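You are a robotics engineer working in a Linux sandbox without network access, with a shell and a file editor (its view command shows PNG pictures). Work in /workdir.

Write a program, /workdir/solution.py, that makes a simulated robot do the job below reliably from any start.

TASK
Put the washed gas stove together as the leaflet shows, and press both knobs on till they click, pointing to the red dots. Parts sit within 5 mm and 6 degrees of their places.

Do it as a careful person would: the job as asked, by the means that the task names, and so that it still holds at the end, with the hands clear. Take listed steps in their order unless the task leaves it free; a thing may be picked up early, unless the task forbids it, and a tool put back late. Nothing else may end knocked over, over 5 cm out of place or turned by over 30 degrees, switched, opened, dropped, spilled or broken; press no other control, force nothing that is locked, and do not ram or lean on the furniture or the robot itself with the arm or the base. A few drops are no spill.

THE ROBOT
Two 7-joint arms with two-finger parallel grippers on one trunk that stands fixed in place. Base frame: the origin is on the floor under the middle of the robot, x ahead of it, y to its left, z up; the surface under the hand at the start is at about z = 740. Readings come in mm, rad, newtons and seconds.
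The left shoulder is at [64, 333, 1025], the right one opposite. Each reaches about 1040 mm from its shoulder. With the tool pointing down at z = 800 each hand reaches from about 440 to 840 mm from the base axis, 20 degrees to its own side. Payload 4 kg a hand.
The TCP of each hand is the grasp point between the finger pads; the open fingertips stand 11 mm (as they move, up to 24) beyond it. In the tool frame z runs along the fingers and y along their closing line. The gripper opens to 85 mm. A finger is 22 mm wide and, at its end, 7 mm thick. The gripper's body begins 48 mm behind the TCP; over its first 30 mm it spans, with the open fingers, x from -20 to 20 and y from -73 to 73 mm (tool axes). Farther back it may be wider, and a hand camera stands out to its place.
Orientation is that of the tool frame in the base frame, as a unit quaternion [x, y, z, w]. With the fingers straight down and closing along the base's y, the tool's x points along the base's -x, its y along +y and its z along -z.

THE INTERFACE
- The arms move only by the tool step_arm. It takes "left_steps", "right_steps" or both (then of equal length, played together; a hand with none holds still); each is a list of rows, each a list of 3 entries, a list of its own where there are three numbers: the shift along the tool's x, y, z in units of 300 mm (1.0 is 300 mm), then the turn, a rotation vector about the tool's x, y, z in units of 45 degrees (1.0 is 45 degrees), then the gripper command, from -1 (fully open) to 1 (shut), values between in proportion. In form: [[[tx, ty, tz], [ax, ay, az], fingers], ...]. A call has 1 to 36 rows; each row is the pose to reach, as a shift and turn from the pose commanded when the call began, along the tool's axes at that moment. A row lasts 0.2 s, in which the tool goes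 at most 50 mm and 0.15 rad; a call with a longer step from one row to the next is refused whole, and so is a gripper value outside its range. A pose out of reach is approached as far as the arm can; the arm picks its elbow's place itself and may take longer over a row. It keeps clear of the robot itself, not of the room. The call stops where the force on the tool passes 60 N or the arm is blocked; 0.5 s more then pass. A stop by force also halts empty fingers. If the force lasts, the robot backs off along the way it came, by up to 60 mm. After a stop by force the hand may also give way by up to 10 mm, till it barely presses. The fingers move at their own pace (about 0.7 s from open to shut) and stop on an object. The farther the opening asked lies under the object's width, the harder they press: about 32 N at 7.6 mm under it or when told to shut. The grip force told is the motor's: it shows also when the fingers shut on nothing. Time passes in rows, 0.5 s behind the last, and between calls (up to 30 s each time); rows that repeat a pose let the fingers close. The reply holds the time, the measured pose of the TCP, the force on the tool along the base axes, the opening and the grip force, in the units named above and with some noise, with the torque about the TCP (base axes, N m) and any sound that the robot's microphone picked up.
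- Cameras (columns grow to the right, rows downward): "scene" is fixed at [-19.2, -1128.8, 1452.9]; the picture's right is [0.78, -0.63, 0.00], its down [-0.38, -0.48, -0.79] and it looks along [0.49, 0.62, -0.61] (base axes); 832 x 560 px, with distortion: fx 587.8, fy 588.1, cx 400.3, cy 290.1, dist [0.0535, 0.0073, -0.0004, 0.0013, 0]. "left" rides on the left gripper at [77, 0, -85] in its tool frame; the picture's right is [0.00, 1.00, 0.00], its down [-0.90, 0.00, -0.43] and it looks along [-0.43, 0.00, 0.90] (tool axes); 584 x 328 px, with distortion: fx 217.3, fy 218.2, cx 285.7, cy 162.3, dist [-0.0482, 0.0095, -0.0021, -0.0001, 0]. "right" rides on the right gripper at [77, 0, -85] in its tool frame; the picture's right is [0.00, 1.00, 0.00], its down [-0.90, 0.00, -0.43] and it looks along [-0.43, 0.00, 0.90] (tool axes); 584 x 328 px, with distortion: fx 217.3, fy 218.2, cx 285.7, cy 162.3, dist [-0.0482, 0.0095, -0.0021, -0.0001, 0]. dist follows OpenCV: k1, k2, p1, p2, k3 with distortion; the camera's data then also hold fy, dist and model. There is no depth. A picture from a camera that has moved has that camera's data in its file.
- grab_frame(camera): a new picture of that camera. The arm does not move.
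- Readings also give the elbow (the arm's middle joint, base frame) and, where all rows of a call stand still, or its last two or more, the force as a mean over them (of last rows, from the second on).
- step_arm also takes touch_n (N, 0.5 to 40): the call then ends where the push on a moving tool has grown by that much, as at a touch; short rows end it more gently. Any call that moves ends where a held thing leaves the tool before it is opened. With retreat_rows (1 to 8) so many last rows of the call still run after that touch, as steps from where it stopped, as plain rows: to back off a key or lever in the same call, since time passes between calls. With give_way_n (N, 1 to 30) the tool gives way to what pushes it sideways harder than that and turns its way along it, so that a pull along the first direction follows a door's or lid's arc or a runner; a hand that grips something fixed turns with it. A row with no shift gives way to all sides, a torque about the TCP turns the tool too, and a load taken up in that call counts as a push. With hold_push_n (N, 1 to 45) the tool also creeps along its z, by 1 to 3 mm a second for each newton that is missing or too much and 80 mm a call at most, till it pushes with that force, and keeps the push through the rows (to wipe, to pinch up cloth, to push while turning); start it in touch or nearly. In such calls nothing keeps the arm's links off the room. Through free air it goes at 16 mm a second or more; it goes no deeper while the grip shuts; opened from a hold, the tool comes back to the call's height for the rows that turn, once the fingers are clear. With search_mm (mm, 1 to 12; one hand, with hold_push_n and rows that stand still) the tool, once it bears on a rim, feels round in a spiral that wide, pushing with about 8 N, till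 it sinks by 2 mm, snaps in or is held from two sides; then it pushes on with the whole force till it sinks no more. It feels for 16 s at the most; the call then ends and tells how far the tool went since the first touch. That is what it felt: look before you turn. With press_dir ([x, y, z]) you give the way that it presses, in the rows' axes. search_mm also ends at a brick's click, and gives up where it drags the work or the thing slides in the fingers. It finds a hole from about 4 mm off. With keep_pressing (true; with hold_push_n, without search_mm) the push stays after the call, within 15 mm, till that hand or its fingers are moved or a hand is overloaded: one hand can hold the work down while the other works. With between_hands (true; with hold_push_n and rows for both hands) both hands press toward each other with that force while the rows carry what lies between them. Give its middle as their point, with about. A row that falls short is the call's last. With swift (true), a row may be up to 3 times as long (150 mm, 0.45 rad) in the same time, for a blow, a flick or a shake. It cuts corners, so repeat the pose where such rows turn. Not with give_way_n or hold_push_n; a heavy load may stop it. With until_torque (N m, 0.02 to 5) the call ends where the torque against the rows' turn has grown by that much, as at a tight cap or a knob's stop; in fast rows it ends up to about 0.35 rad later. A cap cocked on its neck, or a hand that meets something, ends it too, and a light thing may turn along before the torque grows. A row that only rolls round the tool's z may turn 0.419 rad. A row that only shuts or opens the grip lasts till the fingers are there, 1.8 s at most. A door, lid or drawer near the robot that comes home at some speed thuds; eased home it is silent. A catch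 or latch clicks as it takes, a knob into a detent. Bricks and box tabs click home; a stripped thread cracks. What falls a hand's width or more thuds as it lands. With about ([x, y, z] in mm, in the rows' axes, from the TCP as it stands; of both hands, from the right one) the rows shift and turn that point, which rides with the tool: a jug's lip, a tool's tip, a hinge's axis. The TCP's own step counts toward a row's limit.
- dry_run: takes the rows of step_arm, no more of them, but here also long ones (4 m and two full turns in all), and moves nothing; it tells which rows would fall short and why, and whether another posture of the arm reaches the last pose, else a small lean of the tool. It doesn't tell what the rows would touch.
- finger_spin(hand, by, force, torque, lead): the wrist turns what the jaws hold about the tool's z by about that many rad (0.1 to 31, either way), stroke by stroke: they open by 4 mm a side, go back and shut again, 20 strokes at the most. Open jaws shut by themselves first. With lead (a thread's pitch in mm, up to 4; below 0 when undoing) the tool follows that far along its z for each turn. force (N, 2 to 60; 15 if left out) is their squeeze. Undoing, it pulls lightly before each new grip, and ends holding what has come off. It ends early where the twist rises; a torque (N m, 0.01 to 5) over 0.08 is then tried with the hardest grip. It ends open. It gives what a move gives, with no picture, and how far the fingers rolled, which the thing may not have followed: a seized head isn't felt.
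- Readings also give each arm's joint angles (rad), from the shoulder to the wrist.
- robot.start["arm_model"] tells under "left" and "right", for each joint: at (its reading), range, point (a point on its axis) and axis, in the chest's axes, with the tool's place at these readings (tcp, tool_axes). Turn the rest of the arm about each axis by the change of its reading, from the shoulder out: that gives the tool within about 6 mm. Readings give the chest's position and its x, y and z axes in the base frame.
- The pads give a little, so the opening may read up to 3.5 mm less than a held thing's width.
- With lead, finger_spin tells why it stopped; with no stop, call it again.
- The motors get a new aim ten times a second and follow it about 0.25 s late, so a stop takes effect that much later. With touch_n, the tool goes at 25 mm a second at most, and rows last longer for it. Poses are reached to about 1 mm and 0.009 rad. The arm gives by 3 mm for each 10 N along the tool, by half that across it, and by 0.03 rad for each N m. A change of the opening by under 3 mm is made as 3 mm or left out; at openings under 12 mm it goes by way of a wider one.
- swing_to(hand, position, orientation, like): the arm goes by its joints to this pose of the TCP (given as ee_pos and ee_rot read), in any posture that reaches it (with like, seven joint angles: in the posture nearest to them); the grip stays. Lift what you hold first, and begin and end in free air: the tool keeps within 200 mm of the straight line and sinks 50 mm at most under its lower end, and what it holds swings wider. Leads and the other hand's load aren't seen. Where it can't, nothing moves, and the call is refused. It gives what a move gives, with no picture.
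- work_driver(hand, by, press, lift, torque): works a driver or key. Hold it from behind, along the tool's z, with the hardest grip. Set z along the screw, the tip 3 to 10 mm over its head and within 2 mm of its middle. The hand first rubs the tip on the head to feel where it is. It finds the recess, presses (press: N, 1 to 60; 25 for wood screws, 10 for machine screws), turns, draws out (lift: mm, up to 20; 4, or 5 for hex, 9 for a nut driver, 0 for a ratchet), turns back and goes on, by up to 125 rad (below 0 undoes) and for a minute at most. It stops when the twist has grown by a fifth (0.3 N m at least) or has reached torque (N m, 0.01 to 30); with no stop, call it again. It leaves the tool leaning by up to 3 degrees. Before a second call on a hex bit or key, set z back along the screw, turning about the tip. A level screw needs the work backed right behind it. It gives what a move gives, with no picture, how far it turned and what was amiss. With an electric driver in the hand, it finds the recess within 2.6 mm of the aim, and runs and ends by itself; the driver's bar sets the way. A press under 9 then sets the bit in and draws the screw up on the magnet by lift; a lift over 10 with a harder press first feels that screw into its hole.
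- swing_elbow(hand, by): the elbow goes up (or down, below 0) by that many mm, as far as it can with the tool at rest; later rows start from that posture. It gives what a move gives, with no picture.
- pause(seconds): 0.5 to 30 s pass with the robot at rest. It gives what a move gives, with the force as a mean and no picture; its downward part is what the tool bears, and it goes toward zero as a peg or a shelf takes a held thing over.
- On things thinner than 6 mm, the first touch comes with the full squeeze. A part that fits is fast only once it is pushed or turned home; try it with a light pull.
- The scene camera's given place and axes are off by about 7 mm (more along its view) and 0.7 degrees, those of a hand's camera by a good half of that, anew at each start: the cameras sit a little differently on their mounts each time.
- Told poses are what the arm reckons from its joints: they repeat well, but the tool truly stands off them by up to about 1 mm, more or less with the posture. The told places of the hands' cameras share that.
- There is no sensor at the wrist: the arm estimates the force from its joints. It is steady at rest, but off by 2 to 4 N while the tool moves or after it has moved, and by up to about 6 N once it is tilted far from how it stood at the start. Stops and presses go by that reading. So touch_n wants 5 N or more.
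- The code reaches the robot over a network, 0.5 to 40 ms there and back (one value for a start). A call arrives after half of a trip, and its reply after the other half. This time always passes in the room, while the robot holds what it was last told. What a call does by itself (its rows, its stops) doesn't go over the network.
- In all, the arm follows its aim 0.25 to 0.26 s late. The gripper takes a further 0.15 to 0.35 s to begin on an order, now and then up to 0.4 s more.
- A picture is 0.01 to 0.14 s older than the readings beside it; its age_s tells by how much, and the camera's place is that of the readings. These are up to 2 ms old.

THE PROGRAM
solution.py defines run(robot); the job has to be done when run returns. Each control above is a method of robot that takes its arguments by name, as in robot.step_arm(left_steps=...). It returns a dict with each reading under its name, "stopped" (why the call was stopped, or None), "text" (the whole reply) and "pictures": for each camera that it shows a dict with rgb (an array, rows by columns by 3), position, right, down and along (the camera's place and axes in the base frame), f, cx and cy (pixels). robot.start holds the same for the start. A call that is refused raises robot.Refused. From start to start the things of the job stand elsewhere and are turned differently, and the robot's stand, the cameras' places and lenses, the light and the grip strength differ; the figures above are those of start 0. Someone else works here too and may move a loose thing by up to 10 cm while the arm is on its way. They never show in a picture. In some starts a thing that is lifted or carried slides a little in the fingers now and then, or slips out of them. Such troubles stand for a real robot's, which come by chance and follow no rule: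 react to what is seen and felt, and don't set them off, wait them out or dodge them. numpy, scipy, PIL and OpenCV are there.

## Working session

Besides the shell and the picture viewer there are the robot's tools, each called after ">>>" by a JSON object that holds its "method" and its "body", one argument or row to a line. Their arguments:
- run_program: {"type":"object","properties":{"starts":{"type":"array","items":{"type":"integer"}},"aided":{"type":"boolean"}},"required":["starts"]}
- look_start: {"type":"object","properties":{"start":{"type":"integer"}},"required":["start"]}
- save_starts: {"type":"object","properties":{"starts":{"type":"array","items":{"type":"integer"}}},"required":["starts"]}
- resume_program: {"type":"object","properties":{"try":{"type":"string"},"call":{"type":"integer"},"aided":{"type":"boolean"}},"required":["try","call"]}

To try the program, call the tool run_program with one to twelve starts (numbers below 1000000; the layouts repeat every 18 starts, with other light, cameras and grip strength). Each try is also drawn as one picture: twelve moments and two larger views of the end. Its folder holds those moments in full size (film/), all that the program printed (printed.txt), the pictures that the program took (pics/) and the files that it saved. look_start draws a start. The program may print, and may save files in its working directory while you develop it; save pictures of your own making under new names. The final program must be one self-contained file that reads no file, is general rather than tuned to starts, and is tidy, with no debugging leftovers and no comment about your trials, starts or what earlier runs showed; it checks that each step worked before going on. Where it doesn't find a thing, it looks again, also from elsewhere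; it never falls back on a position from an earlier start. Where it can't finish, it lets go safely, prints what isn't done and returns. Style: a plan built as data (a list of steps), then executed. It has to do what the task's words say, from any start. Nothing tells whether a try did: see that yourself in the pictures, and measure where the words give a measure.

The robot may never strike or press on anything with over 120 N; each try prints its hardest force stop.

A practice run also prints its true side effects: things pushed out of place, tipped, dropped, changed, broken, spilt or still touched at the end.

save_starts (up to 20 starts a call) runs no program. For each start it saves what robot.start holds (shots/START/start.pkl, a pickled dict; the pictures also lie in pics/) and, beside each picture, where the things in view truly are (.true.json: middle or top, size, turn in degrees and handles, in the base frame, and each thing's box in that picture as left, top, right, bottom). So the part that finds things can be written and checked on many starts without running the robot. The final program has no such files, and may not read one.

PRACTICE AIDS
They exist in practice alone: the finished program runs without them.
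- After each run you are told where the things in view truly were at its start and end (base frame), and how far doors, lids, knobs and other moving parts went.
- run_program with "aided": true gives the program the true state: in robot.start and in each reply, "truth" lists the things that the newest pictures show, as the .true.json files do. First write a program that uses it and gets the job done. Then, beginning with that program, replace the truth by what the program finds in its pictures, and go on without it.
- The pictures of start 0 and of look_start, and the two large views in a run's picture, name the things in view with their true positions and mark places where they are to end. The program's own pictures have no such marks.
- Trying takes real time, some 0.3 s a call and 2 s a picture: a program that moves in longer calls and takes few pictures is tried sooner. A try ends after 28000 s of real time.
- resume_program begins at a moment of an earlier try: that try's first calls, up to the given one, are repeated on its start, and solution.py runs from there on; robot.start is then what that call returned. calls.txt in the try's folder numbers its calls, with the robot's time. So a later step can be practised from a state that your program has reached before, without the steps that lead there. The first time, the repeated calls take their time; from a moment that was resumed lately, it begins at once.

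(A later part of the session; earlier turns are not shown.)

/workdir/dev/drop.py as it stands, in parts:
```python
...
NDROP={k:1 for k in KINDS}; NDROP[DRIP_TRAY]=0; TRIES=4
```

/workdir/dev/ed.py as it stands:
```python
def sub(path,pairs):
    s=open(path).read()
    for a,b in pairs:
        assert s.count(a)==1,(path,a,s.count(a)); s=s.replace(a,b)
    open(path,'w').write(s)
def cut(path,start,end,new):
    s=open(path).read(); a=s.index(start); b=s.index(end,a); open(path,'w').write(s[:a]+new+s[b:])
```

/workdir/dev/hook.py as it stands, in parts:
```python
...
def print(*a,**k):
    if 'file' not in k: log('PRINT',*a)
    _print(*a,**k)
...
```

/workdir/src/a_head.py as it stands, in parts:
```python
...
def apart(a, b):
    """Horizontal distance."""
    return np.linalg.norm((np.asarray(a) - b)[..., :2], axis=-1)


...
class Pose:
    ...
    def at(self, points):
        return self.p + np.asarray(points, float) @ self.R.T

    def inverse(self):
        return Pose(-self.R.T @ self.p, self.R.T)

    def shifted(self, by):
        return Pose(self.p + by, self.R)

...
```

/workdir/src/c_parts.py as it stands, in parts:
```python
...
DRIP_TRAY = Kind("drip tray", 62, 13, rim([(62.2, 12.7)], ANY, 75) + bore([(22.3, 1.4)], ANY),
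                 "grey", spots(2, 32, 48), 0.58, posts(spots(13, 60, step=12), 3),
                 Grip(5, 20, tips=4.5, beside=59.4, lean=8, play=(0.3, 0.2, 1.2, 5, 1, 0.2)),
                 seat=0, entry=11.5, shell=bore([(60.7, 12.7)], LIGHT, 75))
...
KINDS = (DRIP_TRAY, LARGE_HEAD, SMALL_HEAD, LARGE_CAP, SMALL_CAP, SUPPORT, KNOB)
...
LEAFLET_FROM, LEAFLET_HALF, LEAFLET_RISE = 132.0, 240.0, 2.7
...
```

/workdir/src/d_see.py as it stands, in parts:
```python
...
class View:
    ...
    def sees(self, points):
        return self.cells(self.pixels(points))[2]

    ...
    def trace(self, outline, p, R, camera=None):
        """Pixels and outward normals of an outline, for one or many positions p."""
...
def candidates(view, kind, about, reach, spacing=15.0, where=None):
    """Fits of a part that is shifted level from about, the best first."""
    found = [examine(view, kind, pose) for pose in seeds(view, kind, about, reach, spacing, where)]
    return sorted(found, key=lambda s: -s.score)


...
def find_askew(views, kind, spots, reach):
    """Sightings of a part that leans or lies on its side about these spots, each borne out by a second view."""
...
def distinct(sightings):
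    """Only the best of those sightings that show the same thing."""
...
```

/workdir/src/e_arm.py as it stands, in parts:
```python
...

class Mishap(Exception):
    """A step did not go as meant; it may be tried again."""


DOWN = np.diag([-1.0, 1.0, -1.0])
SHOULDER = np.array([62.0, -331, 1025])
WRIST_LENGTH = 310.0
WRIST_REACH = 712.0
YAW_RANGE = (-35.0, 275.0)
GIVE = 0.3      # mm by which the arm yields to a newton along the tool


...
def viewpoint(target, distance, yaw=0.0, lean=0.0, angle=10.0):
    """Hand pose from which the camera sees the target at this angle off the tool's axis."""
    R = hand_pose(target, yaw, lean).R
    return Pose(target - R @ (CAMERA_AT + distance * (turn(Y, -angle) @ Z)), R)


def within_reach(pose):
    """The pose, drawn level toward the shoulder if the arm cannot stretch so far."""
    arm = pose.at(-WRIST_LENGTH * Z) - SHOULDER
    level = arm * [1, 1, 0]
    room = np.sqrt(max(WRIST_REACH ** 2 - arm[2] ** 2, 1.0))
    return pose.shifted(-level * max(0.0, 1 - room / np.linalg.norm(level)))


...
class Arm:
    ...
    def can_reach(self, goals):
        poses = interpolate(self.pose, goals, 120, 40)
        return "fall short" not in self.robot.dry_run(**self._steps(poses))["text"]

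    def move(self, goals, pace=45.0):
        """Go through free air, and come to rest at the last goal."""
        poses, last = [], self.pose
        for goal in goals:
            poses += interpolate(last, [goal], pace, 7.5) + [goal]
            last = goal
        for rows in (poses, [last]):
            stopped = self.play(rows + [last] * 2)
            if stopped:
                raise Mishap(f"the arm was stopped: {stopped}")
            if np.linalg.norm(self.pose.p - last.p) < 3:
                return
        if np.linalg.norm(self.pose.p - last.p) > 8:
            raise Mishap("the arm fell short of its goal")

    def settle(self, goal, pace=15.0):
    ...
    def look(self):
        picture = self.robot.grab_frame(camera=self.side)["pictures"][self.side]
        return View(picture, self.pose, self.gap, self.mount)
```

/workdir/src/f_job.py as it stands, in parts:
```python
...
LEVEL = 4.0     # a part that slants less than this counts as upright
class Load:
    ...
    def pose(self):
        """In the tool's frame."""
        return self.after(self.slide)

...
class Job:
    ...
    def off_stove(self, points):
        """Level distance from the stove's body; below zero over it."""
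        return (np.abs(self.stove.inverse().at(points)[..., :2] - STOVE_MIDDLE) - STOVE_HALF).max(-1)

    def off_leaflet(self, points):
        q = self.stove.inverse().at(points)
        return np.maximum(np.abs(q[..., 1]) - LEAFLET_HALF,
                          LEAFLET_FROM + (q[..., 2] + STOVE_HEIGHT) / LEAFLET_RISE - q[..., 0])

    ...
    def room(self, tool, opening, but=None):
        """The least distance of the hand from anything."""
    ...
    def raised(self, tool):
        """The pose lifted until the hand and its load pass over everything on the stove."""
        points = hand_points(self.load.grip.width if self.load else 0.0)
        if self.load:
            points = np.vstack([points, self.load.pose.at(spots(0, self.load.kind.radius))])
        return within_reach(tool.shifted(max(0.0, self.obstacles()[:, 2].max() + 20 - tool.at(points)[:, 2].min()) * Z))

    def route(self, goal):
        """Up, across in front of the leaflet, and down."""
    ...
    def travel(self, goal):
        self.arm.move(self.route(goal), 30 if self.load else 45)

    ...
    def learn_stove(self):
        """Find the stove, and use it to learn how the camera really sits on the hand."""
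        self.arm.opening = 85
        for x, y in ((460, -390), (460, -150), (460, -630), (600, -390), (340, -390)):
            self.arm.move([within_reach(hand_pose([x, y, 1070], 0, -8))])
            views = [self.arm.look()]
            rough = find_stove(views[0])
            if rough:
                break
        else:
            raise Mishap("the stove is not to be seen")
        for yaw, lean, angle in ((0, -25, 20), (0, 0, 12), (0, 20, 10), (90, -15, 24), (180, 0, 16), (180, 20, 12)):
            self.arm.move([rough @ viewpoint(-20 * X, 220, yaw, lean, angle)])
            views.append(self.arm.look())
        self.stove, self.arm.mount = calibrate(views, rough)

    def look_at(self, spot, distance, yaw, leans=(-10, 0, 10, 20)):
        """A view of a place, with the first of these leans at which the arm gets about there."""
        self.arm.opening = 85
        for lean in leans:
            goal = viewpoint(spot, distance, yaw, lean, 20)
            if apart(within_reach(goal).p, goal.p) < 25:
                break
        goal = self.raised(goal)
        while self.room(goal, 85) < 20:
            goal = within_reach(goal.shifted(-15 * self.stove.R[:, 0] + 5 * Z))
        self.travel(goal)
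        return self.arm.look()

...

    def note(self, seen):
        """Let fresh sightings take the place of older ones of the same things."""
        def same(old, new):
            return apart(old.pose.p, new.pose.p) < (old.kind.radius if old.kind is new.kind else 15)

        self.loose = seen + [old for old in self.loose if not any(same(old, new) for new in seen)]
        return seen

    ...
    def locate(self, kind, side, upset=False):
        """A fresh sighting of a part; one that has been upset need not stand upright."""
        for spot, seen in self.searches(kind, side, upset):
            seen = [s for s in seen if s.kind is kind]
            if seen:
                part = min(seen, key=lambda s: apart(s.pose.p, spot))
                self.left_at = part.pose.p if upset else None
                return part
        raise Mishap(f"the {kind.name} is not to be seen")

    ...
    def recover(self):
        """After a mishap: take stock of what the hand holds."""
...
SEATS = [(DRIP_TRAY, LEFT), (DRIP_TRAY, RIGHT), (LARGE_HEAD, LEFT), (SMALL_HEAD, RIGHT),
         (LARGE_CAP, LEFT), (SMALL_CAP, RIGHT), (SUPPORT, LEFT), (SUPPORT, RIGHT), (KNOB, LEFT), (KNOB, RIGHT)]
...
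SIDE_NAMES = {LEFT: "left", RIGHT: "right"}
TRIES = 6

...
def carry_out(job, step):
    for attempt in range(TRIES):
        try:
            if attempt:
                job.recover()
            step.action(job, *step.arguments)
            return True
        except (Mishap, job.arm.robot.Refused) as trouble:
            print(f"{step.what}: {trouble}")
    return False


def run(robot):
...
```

```bash
cd /workdir && cat src/b_shapes.py src/c_parts.py src/d_see.py
```

```text
# ----------------------------------------------------------------------------- outlines

DARK, LIGHT, GOLD, ANY = range(4)       # what the inner side of an edge is, against its outer side


class Outline:
    """Sample points of a thing's edges.

    Each sample has an origin, a level outward direction and a profile of (outward, up)
    corners. The corner that stands out farthest as seen from the camera makes the edge.
    """

    def __init__(self, origin, out, profile, look):
        self.origin, self.out, self.profile, self.look = origin, out, profile, look
        self.along = np.cross(Z, out)

    def _arrays(self):
        return self.origin, self.out, self.profile, self.look

    def __add__(self, other):
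        return Outline(*(np.concatenate(pair) for pair in zip(self._arrays(), other._arrays())))

    def thinned(self, step):
        return Outline(*(a[::step] for a in self._arrays()))

    def moved(self, by):
        return Outline(self.origin + by, *self._arrays()[1:])


def samples(origin, out, profile, look):
    corners = np.array((profile + profile[-1:] * 3)[:4], float)
    return Outline(origin, out, np.tile(corners, (len(out), 1, 1)), np.full(len(out), look))


def rim(profile, look, count=60):
    """Outer edge of a round thing with a profile of (radius, height) corners."""
    out = heading(np.arange(count) * 360.0 / count)
    return samples(0 * out, out, profile, look)


def bore(profile, look, count=60):
    """Inner edge of a round thing."""
    out = heading(np.arange(count) * 360.0 / count)
    return samples(0 * out, -out, [(-r, h) for r, h in profile], look)


def spoke(angle, start, end, profile, look, count=8):
    """Both long edges of a radial bar with a profile of (half width, height) corners."""
    origin = np.linspace(start, end, count)[:, None] * heading(angle)
    sides = [samples(origin, np.tile(heading(angle + a), (count, 1)), profile, look) for a in (90.0, -90.0)]
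    return sides[0] + sides[1]


# ----------------------------------------------------------------------------- the things

@dataclass(frozen=True)
class Grip:
    """Where the fingers take a part."""
    width: float            # of what lies between the pads
    opening: float          # on the way down
    tips: float             # height of the fingertips over the part's underside
    beside: float = 0.0     # from the part's axis, along the closing line
    ahead: float = 0.0      # from the part's axis, away from the camera
    step: float = 15.0      # the hand may be turned against the part in such steps
    lean: float = 0.0       # and may lean by so much
    play: tuple = (0.6, 0.3, 5, 0.2, 1, 0.3)        # how far the part is apt to slide in this grip


@dataclass(frozen=True, eq=False)
class Kind:
    name: str
    radius: float
    height: float
    body: Outline           # edges that look the same at any yaw
    colour: str
    face: np.ndarray        # points that show that colour
    sure: float             # the score from which a sighting is believed
    bulk: np.ndarray        # posts (x, y, top, radius) that the hand keeps clear of
    grip: Grip
    seat: float             # height of its underside over the stove's top, once fitted
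    entry: float            # height of its underside when it first meets the stove
    aside: float = 0.0      # held so far ahead of its seat, it leaves the seat in view
    marks: Outline = None   # edges that tell its yaw
    period: float = 0.0     # after such a turn it looks the same; 0 if it is round
    shell: Outline = None   # the edges that stand out on its seat, if not all of them do

    @property
    def outline(self):
        return self.body + self.marks if self.marks else self.body


def spots(height, *radii, step=24.0):
    return np.concatenate([r * heading(np.arange(0.0, 360, step)) + height * Z for r in radii])


def posts(tops, radius):
    tops = np.atleast_2d(tops)
    return np.column_stack([tops, np.full(len(tops), radius)])


def burner_head(name, r):
    return Kind(name, r, 26, rim([(r - 0.1, 25.5)], ANY) + bore([(r - 4.2, 24.3)], LIGHT),
                "grey", spots(25, 0.4 * r, r - 2.5), 0.5, posts(26 * Z, r),
                Grip(2 * r, 2 * r + 20, tips=13, lean=40), seat=2.5, entry=11.5, aside=48)


def burner_cap(name, r):
    return Kind(name, r, 20, rim([(r + 0.4, 13.2), (0.8 * r, 16)], GOLD),
                "gold", spots(15, 0.8 * r), 0.68, posts(20 * Z, r),
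                Grip(2 * r, 2 * r + 20, tips=4, lean=40), seat=22.5, entry=28.5, aside=58)


DRIP_TRAY = Kind("drip tray", 62, 13, rim([(62.2, 12.7)], ANY, 75) + bore([(22.3, 1.4)], ANY),
                 "grey", spots(2, 32, 48), 0.58, posts(spots(13, 60, step=12), 3),
                 Grip(5, 20, tips=4.5, beside=59.4, lean=8, play=(0.3, 0.2, 1.2, 5, 1, 0.2)),
                 seat=0, entry=11.5, shell=bore([(60.7, 12.7)], LIGHT, 75))
LARGE_HEAD, SMALL_HEAD = burner_head("large burner head", 28.5), burner_head("small burner head", 23)
LARGE_CAP, SMALL_CAP = burner_cap("large burner cap", 29.5), burner_cap("small burner cap", 24)
RING = rim([(70.7, 1.2), (70.7, 8)], DARK)
ARMS = reduce(add, [spoke(a, 40, 76, [(2, 42), (2, 52)], DARK) for a in (0.0, 90.0, 180.0, 270.0)])
SUPPORT = Kind("pan support", 80, 52, RING + bore([(64.9, 1.2), (64.9, 8)], DARK),
               "black", spots(6, 68), 0.5,
               np.vstack([posts(spots(8, 68, step=12), 4), posts(spots(52, 40, 52, 64, 76, step=90), 5)]),
               Grip(4, 24, tips=34, ahead=50, step=90, lean=24, play=(0.8, 0.3, 4, 1, 8, 0.4)),
               seat=0, entry=13, marks=ARMS, period=90, shell=RING + ARMS)
KNOB = Kind("knob", 18, 24, rim([(17.7, 0), (17.7, 12)], DARK), "black", spots(8, 12), 0.7, posts(24 * Z, 18),
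            Grip(10, 26, tips=15, step=360), seat=2.5, entry=15, aside=24,
            marks=spoke(0.0, 4.5, 15, [(1.75, 24)], LIGHT), period=360)
KNOB_BY_BASE = Grip(35, 55, tips=3.5, lean=40)
KINDS = (DRIP_TRAY, LARGE_HEAD, SMALL_HEAD, LARGE_CAP, SMALL_CAP, SUPPORT, KNOB)

# The stove's frame lies on its top, midway between the sockets, with x to the back.
LEFT, RIGHT = 1, -1
COUNTER_Z = 740.0
TRAY_FLOOR = 4.0
STOVE_HEIGHT = 74.5
STOVE_MIDDLE, STOVE_HALF = np.array([-25.0, 0]), np.array([125.0, 228])
LEAFLET_FROM, LEAFLET_HALF, LEAFLET_RISE = 132.0, 240.0, 2.7
SOCKET_AT = {side: np.array([0, 125.0 * side, 0]) for side in (LEFT, RIGHT)}
STEM_AT = {side: np.array([-123, 45.0 * side, 0]) for side in (LEFT, RIGHT)}
HEAD, CAP = {LEFT: LARGE_HEAD, RIGHT: SMALL_HEAD}, {LEFT: LARGE_CAP, RIGHT: SMALL_CAP}
SOCKET_HEIGHT = 11.5
SOCKET = {LEFT: rim([(15.0, SOCKET_HEIGHT)], DARK, 40), RIGHT: rim([(12.2, SOCKET_HEIGHT)], DARK, 40)}
STEM = rim([(3, 1.5), (3, 13), (1.8, 14)], GOLD, 24)
STOVE = (SOCKET[LEFT].moved(SOCKET_AT[LEFT]) + SOCKET[RIGHT].moved(SOCKET_AT[RIGHT])
         + STEM.moved(STEM_AT[LEFT]) + STEM.moved(STEM_AT[RIGHT]))
STOVE_BULK = np.vstack([posts([p + SOCKET_HEIGHT * Z for p in SOCKET_AT.values()], 20),
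                        posts([p + 14 * Z for p in STEM_AT.values()], 3),
                        posts([70, -240, -35], 12)])


# ----------------------------------------------------------------------------- the hand

CAMERA_AT = np.array([77.0, 0, -85])


def tip_length(gap):
    """How far the fingertips stand beyond the TCP at this opening."""
    return 24.3 - 57 + np.sqrt(57 ** 2 - (gap / 2 - 5) ** 2)


def hand_solids(gap):
    """Corners of convex solids that hold the fingers, their links and the palm (tool frame)."""
    y, t = gap / 2, tip_length(gap)
    finger = ((y - 0.5, t - 1), (y + 8, t - 1), (y + 16, t - 36), (y - 0.5, t - 45))
    link = ((y + 1, t - 43), (y + 14, t - 39), (y + 33, t - 43), (y / 2 + 50, -50), (60, -75), (5, -75))
    solids = [[(x, side * a, b) for x in (-half, half) for a, b in corners]
              for side in (1, -1) for half, corners in ((12, finger), (19, link))]
    solids.append([(x, a, b) for x in (-20, 20) for a in (-35, 35) for b in (-56, -80)])
    return [np.array(s, float) for s in solids]


def hand_points(gap):
    """Points all over the hand, its camera and the wrist (tool frame)."""
    camera = np.array([(x, y, z) for x in (58, 98) for y in (-48, 48) for z in (-74, -110)], float)
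    wrist = np.concatenate([48 * heading(np.arange(0.0, 360, 60)) + z * Z for z in (-80, -300)])
    points = []
    for solid in hand_solids(gap) + [camera, wrist]:
        a, b = np.triu_indices(len(solid))
        points.append((solid[a] + solid[b]) / 2)
    return np.concatenate(points)


# ----------------------------------------------------------------------------- seeing

class View:
    """A picture of the hand camera without its distortion, with maps of its edges."""

    SIZE = (640, 360)

    def __init__(self, picture, tool, gap, mount):
        self.tool, self.gap, self.f = tool, gap, picture["f"]
        self.middle = np.array(self.SIZE) / 2
        axes = np.array([picture["right"], picture["down"], picture["along"]], float).T
        self.told = Pose(tool.at(CAMERA_AT), Rotation.from_matrix(axes).as_matrix())
        self.camera = self.told @ mount
        lens = np.array([[self.f, 0, picture["cx"]], [0, picture.get("fy", self.f), picture["cy"]], [0, 0, 1]])
        ideal = np.array([[self.f, 0, self.middle[0]], [0, self.f, self.middle[1]], [0, 0, 1]])
        u, v = cv2.initUndistortRectifyMap(lens, np.array(picture.get("dist", [0] * 5), float), None,
                                           ideal, self.SIZE, cv2.CV_32FC1)
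        rgb = np.asarray(picture["rgb"], np.float32)
        self.rgb = cv2.GaussianBlur(cv2.remap(rgb, u, v, cv2.INTER_CUBIC, borderMode=cv2.BORDER_REPLICATE),
                                    (0, 0), 0.6)
        self.free = ((u > 2) & (v > 2) & (u < rgb.shape[1] - 3) & (v < rgb.shape[0] - 3)).astype(np.uint8)
        for solid in hand_solids(gap):
            self.hide(tool.at(solid))
        self._map_edges()

    def _map_edges(self):
        red, green, blue = self.rgb.transpose(2, 0, 1)
        grey = (red + green + blue) / 3
        self.tones = np.dstack([-grey, grey, 0.15 * (red + green) - blue, self.rgb])
        self.level = cv2.GaussianBlur(grey, (0, 0), 2) + 15
        soft = cv2.GaussianBlur(self.tones, (0, 0), 0.6)
        du, dv = (cv2.Sobel(soft, cv2.CV_32F, *d, scale=1 / 8) / self.level[..., None] for d in ((1, 0), (0, 1)))
        slope = du + 1j * dv
        power = du ** 2 + dv ** 2 + 0.015 ** 2
        self.edges = np.dstack([-slope[..., :3] / np.sqrt(power[..., :3]),
                                (slope[..., 3:] ** 2).sum(2) / power[..., 3:].sum(2)])
        warmth, tint = ((red + green) / 2 - blue) / (grey + 10), np.abs(red - green) / (grey + 10)
        shade = grey / np.median(grey[self.free > 0])
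        self.colours = {"gold": (warmth > 0.25) & (tint < 0.6 * warmth),
                        "black": (shade < 0.6) & (np.abs(warmth) < 0.35) & (tint < 0.25),
                        "grey": (shade > 0.3) & (np.abs(warmth) < 0.22) & (tint < 0.22)}

    def pixels(self, points, camera=None):
        q = (camera or self.camera).inverse().at(points)
        return self.middle + self.f * q[..., :2] / np.maximum(q[..., 2:], 5)

    def hide(self, points):
        """Leave out the part of the picture that a convex solid covers."""
        cv2.fillConvexPoly(self.free, cv2.convexHull(np.round(self.pixels(points)).astype(np.int32)), 0)

    def cells(self, uv):
        """Row and column of the nearest pixels, and whether they show the room."""
        col = np.clip(np.rint(uv[..., 0]), 0, self.SIZE[0] - 1).astype(np.int32)
        row = np.clip(np.rint(uv[..., 1]), 0, self.SIZE[1] - 1).astype(np.int32)
        return row, col, self.free[row, col] > 0

    def sees(self, points):
        return self.cells(self.pixels(points))[2]

    def grain(self, point):
        """Size of a pixel at this point."""
        return np.linalg.norm(self.camera.p - point) / self.f

    def obliquity(self, pose):
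        """The angle between a part's axis and the line from it to the camera."""
        eye = pose.inverse().at(self.camera.p)
        return np.degrees(np.arccos(eye[2] / np.linalg.norm(eye)))

    def trace(self, outline, p, R, camera=None):
        """Pixels and outward normals of an outline, for one or many positions p."""
        camera = camera or self.camera
        eye = (camera.p - p) @ R
        beyond = eye @ outline.out.T - (outline.origin * outline.out).sum(1)
        spread = ((outline.profile[..., 0] - beyond[..., None])
                  / np.abs(eye[..., 2, None, None] - outline.profile[..., 1]))
        corner = outline.profile[np.arange(len(outline.out)), spread.argmax(-1)]
        axes = R.T @ camera.R
        q = (outline.origin + outline.out * corner[..., :1] + Z * corner[..., 1:] - eye[..., None, :]) @ axes
        along = outline.along @ axes
        normal = ((q[..., 2] * along[:, 1] - q[..., 1] * along[:, 2])
                  - 1j * (q[..., 2] * along[:, 0] - q[..., 0] * along[:, 2]))
        normal *= -np.sign(eye[..., 2:]) / np.maximum(np.abs(normal), 1e-9)
        return self.middle + self.f * q[..., :2] / np.maximum(q[..., 2:], 5), normal

    def match(self, outline, p, R, strict=False):
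        """How well the picture's edges follow the outline: 0 for chance, 1 at best.

        Strictly (for one position), an edge counts only if it lies right on the outline.
        """
        uv, normal = self.trace(outline, p, R)
        row, col, free = self.cells(uv)
        agree = (self.edges[row, col, outline.look] * np.where(outline.look == ANY, normal ** 2, normal).conj()).real
        if strict:
            found = self.nearest_edges(outline, uv, normal, 2)[0]
            agree = agree / (1 + (np.linalg.norm(found - uv, axis=1) / 1.3) ** 4)
        return (agree * free).sum(-1) / np.maximum(free.sum(-1), 0.7 * len(outline.out))

    def shows(self, colour, points):
        """The share of these points that have the colour."""
        row, col, free = self.cells(self.pixels(points))
        return (self.colours[colour][row, col] & free).sum(-1) / np.maximum(free.sum(-1), 3)

    def nearest_edges(self, outline, uv, normal, reach):
        """The strongest fitting edge within reach along each normal, and a weight for it."""
        steps = np.arange(-reach - 0.75, reach + 0.76, 0.25)
        across = np.stack([normal.real, normal.imag], -1)
        line = (uv[:, None] + steps[:, None] * across[:, None]).astype(np.float32)
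        tones = np.dstack([cv2.remap(self.tones[..., k:k + 3], line[..., 0], line[..., 1], cv2.INTER_CUBIC)
                           for k in (0, 3)])
        drop = tones[:, :-4] - tones[:, 4:]
        drop[..., ANY] = np.sqrt((drop[..., 3:] ** 2).mean(-1))
        index = np.arange(len(uv))
        drop = drop[index, :, outline.look]
        k = drop[:, 1:-1].argmax(1) + 1
        a, b, c = drop[index, k - 1], drop[index, k], drop[index, k + 1]
        offset = steps[k + 2] + 0.125 * (a - c) / np.minimum(a - 2 * b + c, -1e-6)
        found = uv + np.clip(offset, -reach, reach)[:, None] * across
        row, col, free = self.cells(found)
        strength = np.maximum(b, 0) / self.level[row, col]
        return found, across, free * (b >= a) * (b >= c) * strength ** 2 / (strength ** 2 + 0.04 ** 2)


def adjust(scene, leeway, start=0.0):
    """Least-squares fit of outlines to the edges of pictures.

    scene(x) lists (view, camera, outline, pose) for the unknowns x, which are expected within
    leeway of zero. Edges may all lie a little outside or inside; that is fitted too.
    """
    leeway = np.append(np.maximum(leeway, 1e-4), 0.3)
    x = np.zeros(len(leeway))
    x[:-1] = start

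    def traced(x):
        return [(view, outline, *view.trace(outline, pose.p, pose.R, camera))
                for view, camera, outline, pose in scene(x[:-1])]

    for reach in (3, 2, 1.5, 1.5):
        edges = [view.nearest_edges(outline, uv, normal, reach) for view, outline, uv, normal in traced(x)]
        found, across, weight = (np.concatenate(part) for part in zip(*edges))

        def misfit(x):
            return ((np.concatenate([t[2] for t in traced(x)]) - found) * across).sum(1) + x[-1]

        error = misfit(x)
        slopes = np.stack([np.clip((misfit(x + 1e-3 * e) - error) / 1e-3, -50, 50) for e in np.eye(len(x))], 1)
        step = np.zeros(len(x))
        for scale in np.geomspace(reach / 2, reach / 5, 5):
            w = weight / (1 + ((error + slopes @ step) / scale) ** 2) ** 2 / 0.5 ** 2
            step = -np.linalg.solve((slopes.T * w) @ slopes + np.diag(leeway ** -2),
                                    (slopes.T * w) @ error + x * leeway ** -2)
        x += step
    return x[:-1]


def refine(views, outline, pose, leeway):
    """The pose near this one that fits best; leeway is for shifts and turns along the base axes."""
    return pose.nudged(adjust(lambda x: [(view, None, outline, pose.nudged(x)) for view in views], leeway))


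def scan(view, outline, about, reach, count=1, spacing=15.0, where=None):
    """The best poses for an outline among those shifted level from about, within reach."""
    centre, step = about.p, 1.6 * view.grain(about.p)
    line = step * np.arange(-int(reach / step) - 1, int(reach / step) + 2)
    grid = centre + (line[:, None, None] * X + line[None, :, None] * Y).reshape(-1, 3)
    uv = view.pixels(grid)
    grid = grid[(apart(grid, centre) < reach + step) & (np.abs(uv - view.middle) < view.middle).all(1)]
    if where:
        grid = grid[where(grid)]
    if not len(grid):
        return []
    few = outline.thinned(max(1, len(outline.out) // 30))
    score = np.concatenate([view.match(few, part, about.R) for part in np.array_split(grid, len(grid) // 1000 + 1)])
    best = []
    while len(best) < count and score.max() > 0.2:
        best.append(Pose(grid[score.argmax()], about.R))
        score[apart(grid, best[-1].p) < spacing] = 0
    return best


@dataclass(eq=False)
class Sighting:
    kind: Kind
    pose: Pose
    view: View

    def __post_init__(self):
        colour = self.view.shows(self.kind.colour, self.pose.at(self.kind.face))
        self.score = self.view.match(self.kind.outline, self.pose.p, self.pose.R, strict=True) * min(1, 0.4 + colour)


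RESTING = (5, 5, 1, 0.3, 0.3, 5)        # leeway of a thing that stands on a known level


def examine(view, kind, pose):
    """Fit a part that has about this pose, but for its yaw."""
    pose = refine([view], kind.body, pose, RESTING)
    if kind.marks:
        poses = [pose.spun(yaw) for yaw in np.arange(0, kind.period, 4.0)]
        pose = refine([view], kind.outline, max(poses, key=lambda q: view.match(kind.marks, q.p, q.R)), RESTING)
    return Sighting(kind, pose, view)


def seeds(view, kind, about, reach, spacing=15.0, where=None):
    """Rough poses of a part, shifted level from about, at which its colour and its edges show."""
    def likely(grid):
        coloured = view.shows(kind.colour, grid[:, None] + kind.face[::3] @ about.R.T) > 0.5
        return coloured & where(grid) if where else coloured

    return scan(view, kind.body, about, reach, 3, spacing, likely)


def candidates(view, kind, about, reach, spacing=15.0, where=None):
    """Fits of a part that is shifted level from about, the best first."""
    found = [examine(view, kind, pose) for pose in seeds(view, kind, about, reach, spacing, where)]
    return sorted(found, key=lambda s: -s.score)


def tip_step(kind):
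    """A change of slant that the match of a part's outline just forgives."""
    return min(14.0, 560 / kind.radius)


def attitudes(step):
    """Turns that tip a part's axis every way, by up to six steps."""
    return [turn(Z, way) @ turn(Y, slant) for slant in step * np.arange(7)
            for way in np.linspace(0, 360, int(360 * np.sin(np.radians(slant)) / step) + 1, endpoint=False)]


def find_askew(views, kind, spots, reach):
    """Sightings of a part that leans or lies on its side about these spots, each borne out by a second view."""
    abouts = [Pose(spot + kind.radius * np.hypot(*R[:2, 2]) * Z, R)
              for spot in spots for R in attitudes(tip_step(kind))]
    found = []
    for view in views:
        poses = [pose for about in abouts if view.obliquity(about) < 55 for pose in seeds(view, kind, about, reach)]
        tried = []
        for pose in sorted(poses, key=lambda pose: -view.match(kind.body, pose.p, pose.R)):
            pixel = view.pixels(pose.at(kind.face).mean(0))
            if len(tried) < 8 and all(np.linalg.norm(pixel - other) > 10 for other in tried):
                tried.append(pixel)
                found += triangulate(views, kind, view, pose)
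    return found


def triangulate(views, kind, first, pose):
    """Tip a rough pose and shift it along the line of sight till the views agree; returns one sighting or none."""
    pivot = Pose(kind.face.mean(0))
    line = np.linspace(-0.2, 0.2, 60)[:, None] * (pose.at(pivot.p) - first.camera.p)
    swings = [pivot.nudged([0, 0, 0, a, b, 0]) @ pivot.inverse()
              for a, b in product(np.linspace(-1.3, 1.3, 7) * tip_step(kind), repeat=2)]
    views = [view for view in views if view.obliquity(pose) < 75]
    if len(views) < 2:
        return []
    for outline in (kind.body, kind.outline):
        pose = examine(first, kind, pose).pose
        tipped = [pose @ swing for swing in swings]
        scores = np.array([sum(view.match(outline, q.p + line, q.R) for view in views) for q in tipped])
        way, depth = np.unravel_index(scores.argmax(), scores.shape)
        pose = refine(views, outline, tipped[way].shifted(line[depth]), (3, 3, 3, 5, 5, 5))
        second, best = sorted((Sighting(kind, pose, view) for view in views), key=lambda s: s.score)[-2:]
        if second.score < 0.25:
            return []
    best.score = (best.score + second.score) / 2
    return [best] if best.score > 0.58 and second.score > 0.45 else []


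def distinct(sightings):
    """Only the best of those sightings that show the same thing."""
    kept = []
    for s in sorted(sightings, key=lambda s: -s.score):
        if all(apart(s.pose.p, k.pose.p) > min(s.kind.radius, k.kind.radius) for k in kept):
            kept.append(s)
    return kept


def find_stove(view):
    """The stove's pose from its two sockets and two stems, or None."""
    centre = view.tool.p * [1, 1, 0] + (COUNTER_Z + STOVE_HEIGHT) * Z
    lefts, rights = (scan(view, SOCKET[side], Pose(centre), 380, count=6) for side in (LEFT, RIGHT))
    span = apart(SOCKET_AT[LEFT], SOCKET_AT[RIGHT])
    pairs = [(a.p, b.p) for a in lefts for b in rights if abs(apart(a.p, b.p) - span) < 15]
    poses = [level_pose((a + b) / 2, np.degrees(np.arctan2(b[0] - a[0], a[1] - b[1]))) for a, b in pairs]
    poses = [refine([view], STOVE, pose, (4, 4, 6, 0.1, 0.1, 2)) for pose in poses]
    best = max(poses, key=lambda pose: view.match(STOVE, pose.p, pose.R), default=None)
    return best if best and view.match(STOVE, best.p, best.R) > 0.72 else None


def calibrate(views, stove):
    """The stove's pose and the camera's true seat on the hand, from views of the stove."""
    seen = []
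    for view in views:
        for side in (LEFT, RIGHT):
            for pose in scan(view, SOCKET[side], Pose(stove.at(SOCKET_AT[side])), 22):
                pose = refine([view], SOCKET[side], pose, (3, 3, 3, 0, 0, 0))
                if view.match(SOCKET[side], pose.p, pose.R, strict=True) > 0.75:
                    mouth = SOCKET_HEIGHT * Z
                    seen.append((view, SOCKET_AT[side] + mouth, view.pixels(pose.at(mouth))))
    if len(seen) < len(views) + 2:
        raise Mishap("too few clear views of the sockets")
    leeway = np.array([10, 10, 10, 0.1, 0.1, 3, 4, 4, 4, 0.5, 0.5, 0.5])

    def mount(x):
        return Pose(np.zeros(3)).nudged(x[6:])

    def misfit(x):
        errors = [view.pixels(stove.nudged(x).at(point), view.told @ mount(x)) - uv for view, point, uv in seen]
        return np.r_[np.ravel(errors) / 0.2, x / leeway]

    fit = least_squares(misfit, np.zeros(12), loss="soft_l1", f_scale=2, x_scale=leeway)
    if np.median(np.abs(fit.fun[:-12])) > 3:
        raise Mishap("the views of the stove do not agree")
    found = stove.nudged(fit.x)
    return level_pose(found.p, found.yaw), mount(fit.x)
```

```bash
cd /workdir && cat dev/ed.py dev/clean.sh dev/mk.sh dev/ev4.py dev/sum.sh; cat dev/drop.py; ls; ls runs 2>/dev/null | tail -30
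```

```text
def sub(path,pairs):
    s=open(path).read()
    for a,b in pairs:
        assert s.count(a)==1,(path,a,s.count(a)); s=s.replace(a,b)
    open(path,'w').write(s)
def cut(path,start,end,new):
    s=open(path).read(); a=s.index(start); b=s.index(end,a); open(path,'w').write(s[:a]+new+s[b:])
cd /workdir; cat src/*.py | grep -vE '^\s*trace\("' > solution.py; python -c "import ast;ast.parse(open('solution.py').read())"; python -m pyflakes solution.py 2>/dev/null; wc -l solution.py
cd /workdir; cat src/*.py dev/hook.py > solution.py; python -c "import ast;ast.parse(open('solution.py').read())"
# find_askew on the logged rounds: ev4.py RUN[,RUN] [start:pic ...]
exec(open('/workdir/dev/lib.py').read())
import re
from multiprocessing import Pool
KN={k.name:k for k in KINDS}
def rounds(runs):
    for run in runs.split(','):
        for d in sorted(glob.glob(f'/workdir/runs/{run}_start*')):
            for l in open(d+'/log.txt'):
                m=re.match(r'\s*\d+ p(\d+) round ([a-z ]+) \[([^\]]*)\]',l)
                if m: yield d,int(m[1]),m[2],np.array(m[3].split(),float)
def views_of(d,i): return [pview(f'{d}/p{k:03d}.pkl') for k in range(i-3,i+1)]
def levels_of(v,spot):
    st=Pose(*v.d['stove']); off=(np.abs(st.inverse().at(spot)[:2]-STOVE_MIDDLE)-STOVE_HALF).max()
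    return [np.r_[spot[:2],z] for z,near in ((744,off>-100),(st.p[2]+8,off<100)) if near]
def truth_of(vs,kind,spot):
    T=[t for v in vs for t in v.truth if TN.get(t['name']) is kind]
    T=[t for t in T if t['tilt']>2] or T
    return min(T,key=lambda t:apart(np.array(t['centre']),spot))
def one(a):
    d,i,name,spot=a; kind=KN[name]; vs=views_of(d,i); t0=time.time()
    F=distinct(find_askew(vs,kind,levels_of(vs[0],spot),150)); t=truth_of(vs,kind,spot); c=np.array(t['centre'])
    F.sort(key=lambda s:np.linalg.norm(s.pose.at(kind.height/2*Z)-c))
    txt='%s:%d %s tilt %d off %.0f %.0fs '%(d[14:].replace('start',''),i,name.replace('burner ',''),t['tilt'],apart(c,spot),time.time()-t0)+' | '.join('%.2f err %s slant %.0f'%(s.score,(c-s.pose.at(kind.height/2*Z)).round(1),s.pose.slant) for s in F)
    ims=[]
    for v in vs:
        half=int(kind.radius*1.6/v.grain(c)); ims.append(label(draw(v,[(kind.outline,s.pose) for s in F[:1]],c,half,100/half,0.7),'%d'%i+(' %.0f %.2f'%(v.obliquity(F[0].pose),Sighting(kind,F[0].pose,v).score) if F else '')))
    return txt,ims
if __name__=='__main__':
    A=[a for a in rounds(sys.argv[1]) if len(sys.argv)<3 or '%s:%d'%(a[0].split('start')[1],a[1]) in sys.argv[2:]]
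    ims=[]
    for txt,im in Pool(2).map(one,A,1): print(txt); ims+=im
    sheet(ims,8)
# short digest of the logs of a run
for d in /workdir/runs/$1_start*; do echo "== ${d##*/}"; grep -E "${2:-<<<<|PRINT|left the|search|slide}" $d/log.txt | sed 's/stopped in row//; s/(right hand)//; s/; the commanded pose is now the measured one//; s/burner //; s/  */ /g' | cut -c1-${3:-140}; done

# ---- dev: let go at random points of the carry
import random
RND=[None]; DROPS={}
_travel=Job.travel
def travel(self,goal):
    if RND[0] is None: RND[0]=random.Random(repr(self.arm.robot.start['right_ee_pos']))
    L=self.load
    if L and sys._getframe(1).f_code.co_name=='place' and DROPS.get((L.kind,len(self.fitted)),0)<NDROP.get(L.kind,0):
        DROPS[L.kind,len(self.fitted)]=DROPS.get((L.kind,len(self.fitted)),0)+1
        poses,last=[],self.arm.pose
        for g in self.route(goal): poses+=interpolate(last,[g],30,7.5)+[g]; last=g
        k=RND[0].randrange(1,len(poses)+1); poses=poses[:k+2]; poses+=[poses[-1]]*2
        if len(poses)>22: self.arm.play(poses[:-22]); poses=poses[-22:]
        rows=self.arm._steps(poses)['right_steps']
        for r in rows[-4:]: r[2]=1-2*min(85,L.grip.width+10)/85
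        self.arm.reply=self.arm.robot.step_arm(right_steps=rows); log('DROP',L.kind.name,k,'at',poses[-3].p,self.arm.reply.get('heard'))
        self.arm.fingers(0); DROPPED[0]=L.kind
        raise Mishap('dropped')
    return _travel(self,goal)
Job.travel=travel; DROPPED=[None]
def _rest(s,r,*a):
    if DROPPED[0]:
        log('REST',[(t['centre'],t['tilt'],t['foot_top_z']) for t in TRUTH[0] or [] if TN.get(t['name']) is DROPPED[0]]); DROPPED[0]=None

def run(robot):
    job, plan = Job(robot), make_plan()
    for step in plan:
        if not carry_out(job, step) and step.arguments:
            print('SKIPPED',step.what); job.left_at=None; job.load=None
NDROP={k:1 for k in KINDS}; NDROP[DRIP_TRAY]=0; TRIES=4
dev
pics
runs
shots
solution.py
src
start0
016_start23
016_start24
016_start25
017_start26
017_start27
017_start28
017_start29
017_start30
017_start31
018_start32
018_start33
018_start34
018_start35
018_start36
018_start37
018_start38
018_start39
018_start40
018_start41
018_start42
018_start43
019_start35
019_start42
020_start42
021_start1
021_start5
022_start10
022_start2
022_start6
023_start0
```

```bash
cd /workdir && ls -la runs/023_start0 | head -20; tail -5 runs/023_start0/printed.txt; cat dev/hook.py; nproc
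```

```text
total 1076
drwxr-xr-x  4 agent agent    4096 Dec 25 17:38 .
drwxr-xr-x 68 agent agent    4096 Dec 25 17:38 ..
-rw-r--r--  1 agent agent      69 Jan  1  1970 calls.txt
drwxr-xr-x  2 agent agent    4096 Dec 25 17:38 film
-rw-r--r--  1 agent agent 1018107 Jan  1  1970 film.png
drwxr-xr-x  2 agent agent    4096 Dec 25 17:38 pics
-rw-r--r--  1 agent agent     319 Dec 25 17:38 printed.txt
-rw-r--r--  1 agent agent   57266 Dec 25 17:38 solution.py
left_finger_gap: 85.3
left_grasp_force: 0.0
left_joint angles: [0.56, -0.131, 0.489, 1.791, 0.061, 1.466, 3.06]
left_
[ 499.9 -399.6 1000.3] None

# ---- dev hooks
import pickle, time, sys
np.set_printoptions(precision=1,suppress=True,linewidth=200)
TN={'drip tray':DRIP_TRAY,'large burner head':LARGE_HEAD,'small burner head':SMALL_HEAD,'large brass burner cap':LARGE_CAP,'small brass burner cap':SMALL_CAP,'pan support':SUPPORT,'stove knob':KNOB}
LOG=open('log.txt','w'); N=[0]; TRUTH=[None]; JOB=[None]
def log(*a): print('%5.0f p%03d'%(JOB[0].arm.reply['t'] if JOB[0] else 0,N[0]),*a,file=LOG,flush=True)
def pk(p): return None if p is None else (p.p,p.R)
def _look(self):
    r=self.robot.grab_frame(camera=self.side); pic=r['pictures'][self.side]; N[0]+=1; TRUTH[0]=r.get('truth')
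    d=dict(pic); d['state']={k:v for k,v in self.reply.items() if k not in('pictures','arm_model','truth')}; d['truth']=r.get('truth'); d['mount']=pk(self.mount)
    j=JOB[0]; d['stove']=pk(j.stove); d['load']=j.load and (j.load.kind.name,j.load.grip.width,pk(j.load.pose)); d['by']=[sys._getframe(k).f_code.co_name for k in (1,2,3)]
    d['rgb']=cv2.imencode('.png',np.asarray(pic['rgb']))[1]
    pickle.dump(d,open('p%03d.pkl'%N[0],'wb'))
    return View(pic,self.pose,self.gap,self.mount)
Arm.look=_look
def true_of(kind,p):
    T=[t for t in TRUTH[0] or [] if TN.get(t['name']) is kind]
    if not T: return ''
    t=min(T,key=lambda t:apart(np.array(t['centre']),p)); return 'true-est %s tilt %s'%(np.array(t['centre'])-p,t['tilt'])
def mid(s): return s.pose.at(s.kind.height/2*Z)
def rv(R): return Rotation.from_matrix(R).as_rotvec(degrees=True)
def trace(what,L):
    j=JOB[0]; r=j.arm.reply
    if what=='load':
        T=L['view'].tool; k=L['kind']; P=T@j.load.pose; m=P.at(k.height/2*Z)
        C=[t for t in TRUTH[0] or [] if TN.get(t['name']) is k]
        if C:
            t=min(C,key=lambda t:apart(np.array(t['centre']),m)); e=(np.array(t['centre'])-m)@(T@j.load.pads).R
            log(' load',k.name,'gap',j.arm.gap,'err',e,'tilt',t['tilt'],'est %.0f'%P.slant,'dyaw %.0f'%wrap(t['yaw']+90-P.yaw,k.period) if k.period else '','slide %s'%j.load.slide if j.load.slide.any() else '','<<<<' if np.abs(e).max()>2 or abs(t['tilt']-P.slant)>2 else '')
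        else: log(' load',k.name,'gap',j.arm.gap,'slide %s'%j.load.slide if j.load.slide.any() else '')
    elif what=='aim': log(' aim %.2f'%L['score'],L['found'] and L['found'][0].p-L['at'])
    elif what in('down','search'): log(' '+what,j.arm.pose.p-L['tool'](0).p,r['right_force'],r['stopped'] and r['stopped'][29:60],r.get('heard'),'yaw %.0f'%hand_yaw(j.arm.pose))
    elif what=='press': log(' press',j.arm.pose.p,r['right_force'],r.get('heard'),r['stopped'],'gap',j.arm.gap)
    elif what=='seat': log(' seat',L['kind'].name,'%.2f'%L['score'],L['pose'].p-L['seat'].p,'%.1f'%L['pose'].yaw,true_of(L['kind'],L['pose'].at(L['kind'].height/2*Z)))
    elif what=='size': log(' size',L['kind'].name,'%.2f'%L['near'][0].score,L['pose'].p,'slant %.1f'%L['pose'].slant,true_of(L['kind'],L['pose'].at(L['kind'].height/2*Z)))
    elif what=='askew': pass
    elif what=='round':
        T=[(t['centre'],t['tilt']) for t in TRUTH[0] or [] if TN.get(t['name']) is L['kind']]
        log('round',L['kind'].name,L['spot'],[('%.2f'%s.score,mid(s),round(s.pose.slant)) for s in L['found']],T)
    else: log(' '+what,L)
def wrapm(name,after):
    f=getattr(Job,name)
    def g(self,*a,**k):
        JOB[0]=self; r=f(self,*a,**k); after(self,r,*a); return r
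    setattr(Job,name,g)
wrapm('park',lambda s,r:None)
wrapm('learn_stove',lambda s,r:log('stove',s.stove.p,round(s.stove.yaw,2),s.arm.mount.p,rv(s.arm.mount.R)*10))
wrapm('look_over',lambda s,r,*a:log('over',a[0],['%s %.2f %s'%(x.kind.name,x.score,x.pose.p.round()) for x in r]))
wrapm('choose_grasp',lambda s,r,*a:log('grasp',a[0].kind.name,r and (r.p,round(hand_yaw(r)),round(Pose(r.p,r.R@DOWN).slant))))
_print=print
def print(*a,**k):
    if 'file' not in k: log('PRINT',*a)
    _print(*a,**k)
_play=Arm.play
def play(self,poses,**o):
    r=_play(self,poses,**o)
    if self.reply.get('heard') or (r and not o): log('  heard/stop',self.reply.get('heard'),r,self.pose.p)
    return r
Arm.play=play
def _end(s,r,*a):
    if s.stove: log('END')
wrapm('withdraw',_end)
2
```

```bash
cd /workdir && cp -r src /tmp/src_v2a && python - <<'EOF'
exec(open('dev/ed.py').read())
sub('src/e_arm.py',[
('''class Mishap(Exception):
    """A step did not go as meant; it may be tried again."""
''','''class Mishap(Exception):
    """A step did not go as meant; it may be tried again."""

    cost = 1        # of the patience that a step is given


class Lost(Mishap):
    """A whole search has not shown a thing."""

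    cost = 3
'''),
('''            if np.linalg.norm(self.pose.p - last.p) < 3:
                return
        if np.linalg.norm(self.pose.p - last.p) > 8:
            raise Mishap("the arm fell short of its goal")
''','''            short = np.linalg.norm(self.pose.p - last.p)
            if not 3 <= short <= 30:
                break
        if short > 8:
            raise Mishap("the arm fell short of its goal")
'''),
])
cut('src/f_job.py','    def look_at(self','    def note(self','''    def lookout(self, spot, distance, yaw, leans=(-10, 0, 10, 20)):
        """A pose from which to see a place, with the first of these leans at which the arm gets about there."""
        for lean in leans:
            goal = viewpoint(spot, distance, yaw, lean, 20)
            if apart(within_reach(goal).p, goal.p) < 25:
                break
        goal = self.raised(goal)
        while self.room(goal, 85) < 20:
            goal = within_reach(goal.shifted(-15 * self.stove.R[:, 0] + 5 * Z))
        return goal

    def look_from(self, goal):
        self.arm.opening = 85
        self.travel(goal)
        return self.arm.look()

    def look_over(self, spot, distance, yaw=None):
        """Look down on a place and note the parts that stand upright on the counter there; returns those."""
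        if yaw is None:
            yaw = 45 if self.stove.inverse().at(spot)[1] > -LEAFLET_HALF else 20
        view = self.look_from(self.lookout(spot, distance, yaw))
        eye, about = view.camera.p, Pose(np.r_[spot[:2], self.tray_z])

        def in_view(grid):
            passing = grid + (eye - grid) * (self.stove.p[2] - self.tray_z) / (eye[2] - self.tray_z)
            return (self.off_stove(grid) > 0) & (self.off_stove(passing) > 0) & (self.off_leaflet(grid) > 0)

        wanted = {kind for kind, side in SEATS if (kind, side) not in self.fitted}
        seen = distinct([s for kind in wanted for s in candidates(view, kind, about, distance, where=in_view)
                         if s.score > kind.sure])
        self.loose = [s for s in self.loose if s.pose.slant > LEVEL or apart(s.pose.p, eye) > 200
                      or not view.sees(s.pose.at(s.kind.face)).all()]
        return self.note(seen)

    def look_round(self, spot, kind):
        """Look at a place from all sides for a part that may lean or lie on its side; returns what is found."""
        bearing = np.degrees(np.arctan2(spot[1] - SHOULDER[1], spot[0] - SHOULDER[0]))
        target, views = np.r_[spot[:2], max(spot[2], self.stove.p[2] - 25)], []
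        for yaw in np.clip(bearing + np.array([250, 170, 90, 10]), *YAW_RANGE):
            goal = self.lookout(target, 225, yaw, (12, 0, -12))
            if self.arm.can_reach(self.route(goal)):
                views.append(self.look_from(goal))
        levels = [z for z, near in ((self.tray_z, self.off_stove(spot) > -100),
                                    (self.stove.p[2] + 8, self.off_stove(spot) < 100)) if near]
        found = distinct(find_askew(views, kind, [np.r_[spot[:2], z] for z in levels], 150))
        trace("round", locals())
        fitted = [pose.p for (other, _), pose in self.fitted.items() if other is kind]
        return self.note([s for s in found if all(apart(p, s.pose.p) > 15 for p in fitted)])

''')
sub('src/f_job.py',[
('''        raise Mishap(f"the {kind.name} is not to be seen")''','''        raise Lost(f"the {kind.name} is not to be seen")'''),
('''            raise Mishap("the stove is not to be seen")''','''            raise Lost("the stove is not to be seen")'''),
('TRIES = 6','PATIENCE = 6'),
('''    for attempt in range(TRIES):
        try:
            if attempt:
                job.recover()
            step.action(job, *step.arguments)
            return True
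        except (Mishap, job.arm.robot.Refused) as trouble:
            print(f"{step.what}: {trouble}")
    return False
''','''    """Try a step until it has worked or the patience is spent; returns whether it has worked."""
    spent = 0
    while spent < PATIENCE:
        try:
            if spent:
                job.recover()
            step.action(job, *step.arguments)
            return True
        except (Mishap, job.arm.robot.Refused) as trouble:
            print(f"{step.what}: {trouble}")
            spent += getattr(trouble, "cost", 1)
    return False
'''),
])
s=open('dev/drop.py').read()
s=s[:s.index('def run(robot):')]+"NDROP={k:1 for k in KINDS}; NDROP[DRIP_TRAY]=0; PATIENCE=3\n"
open('dev/drop.py','w').write(s)
EOF
sh dev/mk.sh; awk 'length>120{print FILENAME": "FNR": "length}' src/*.py
```

```text
src/f_job.py: 291: 122
```

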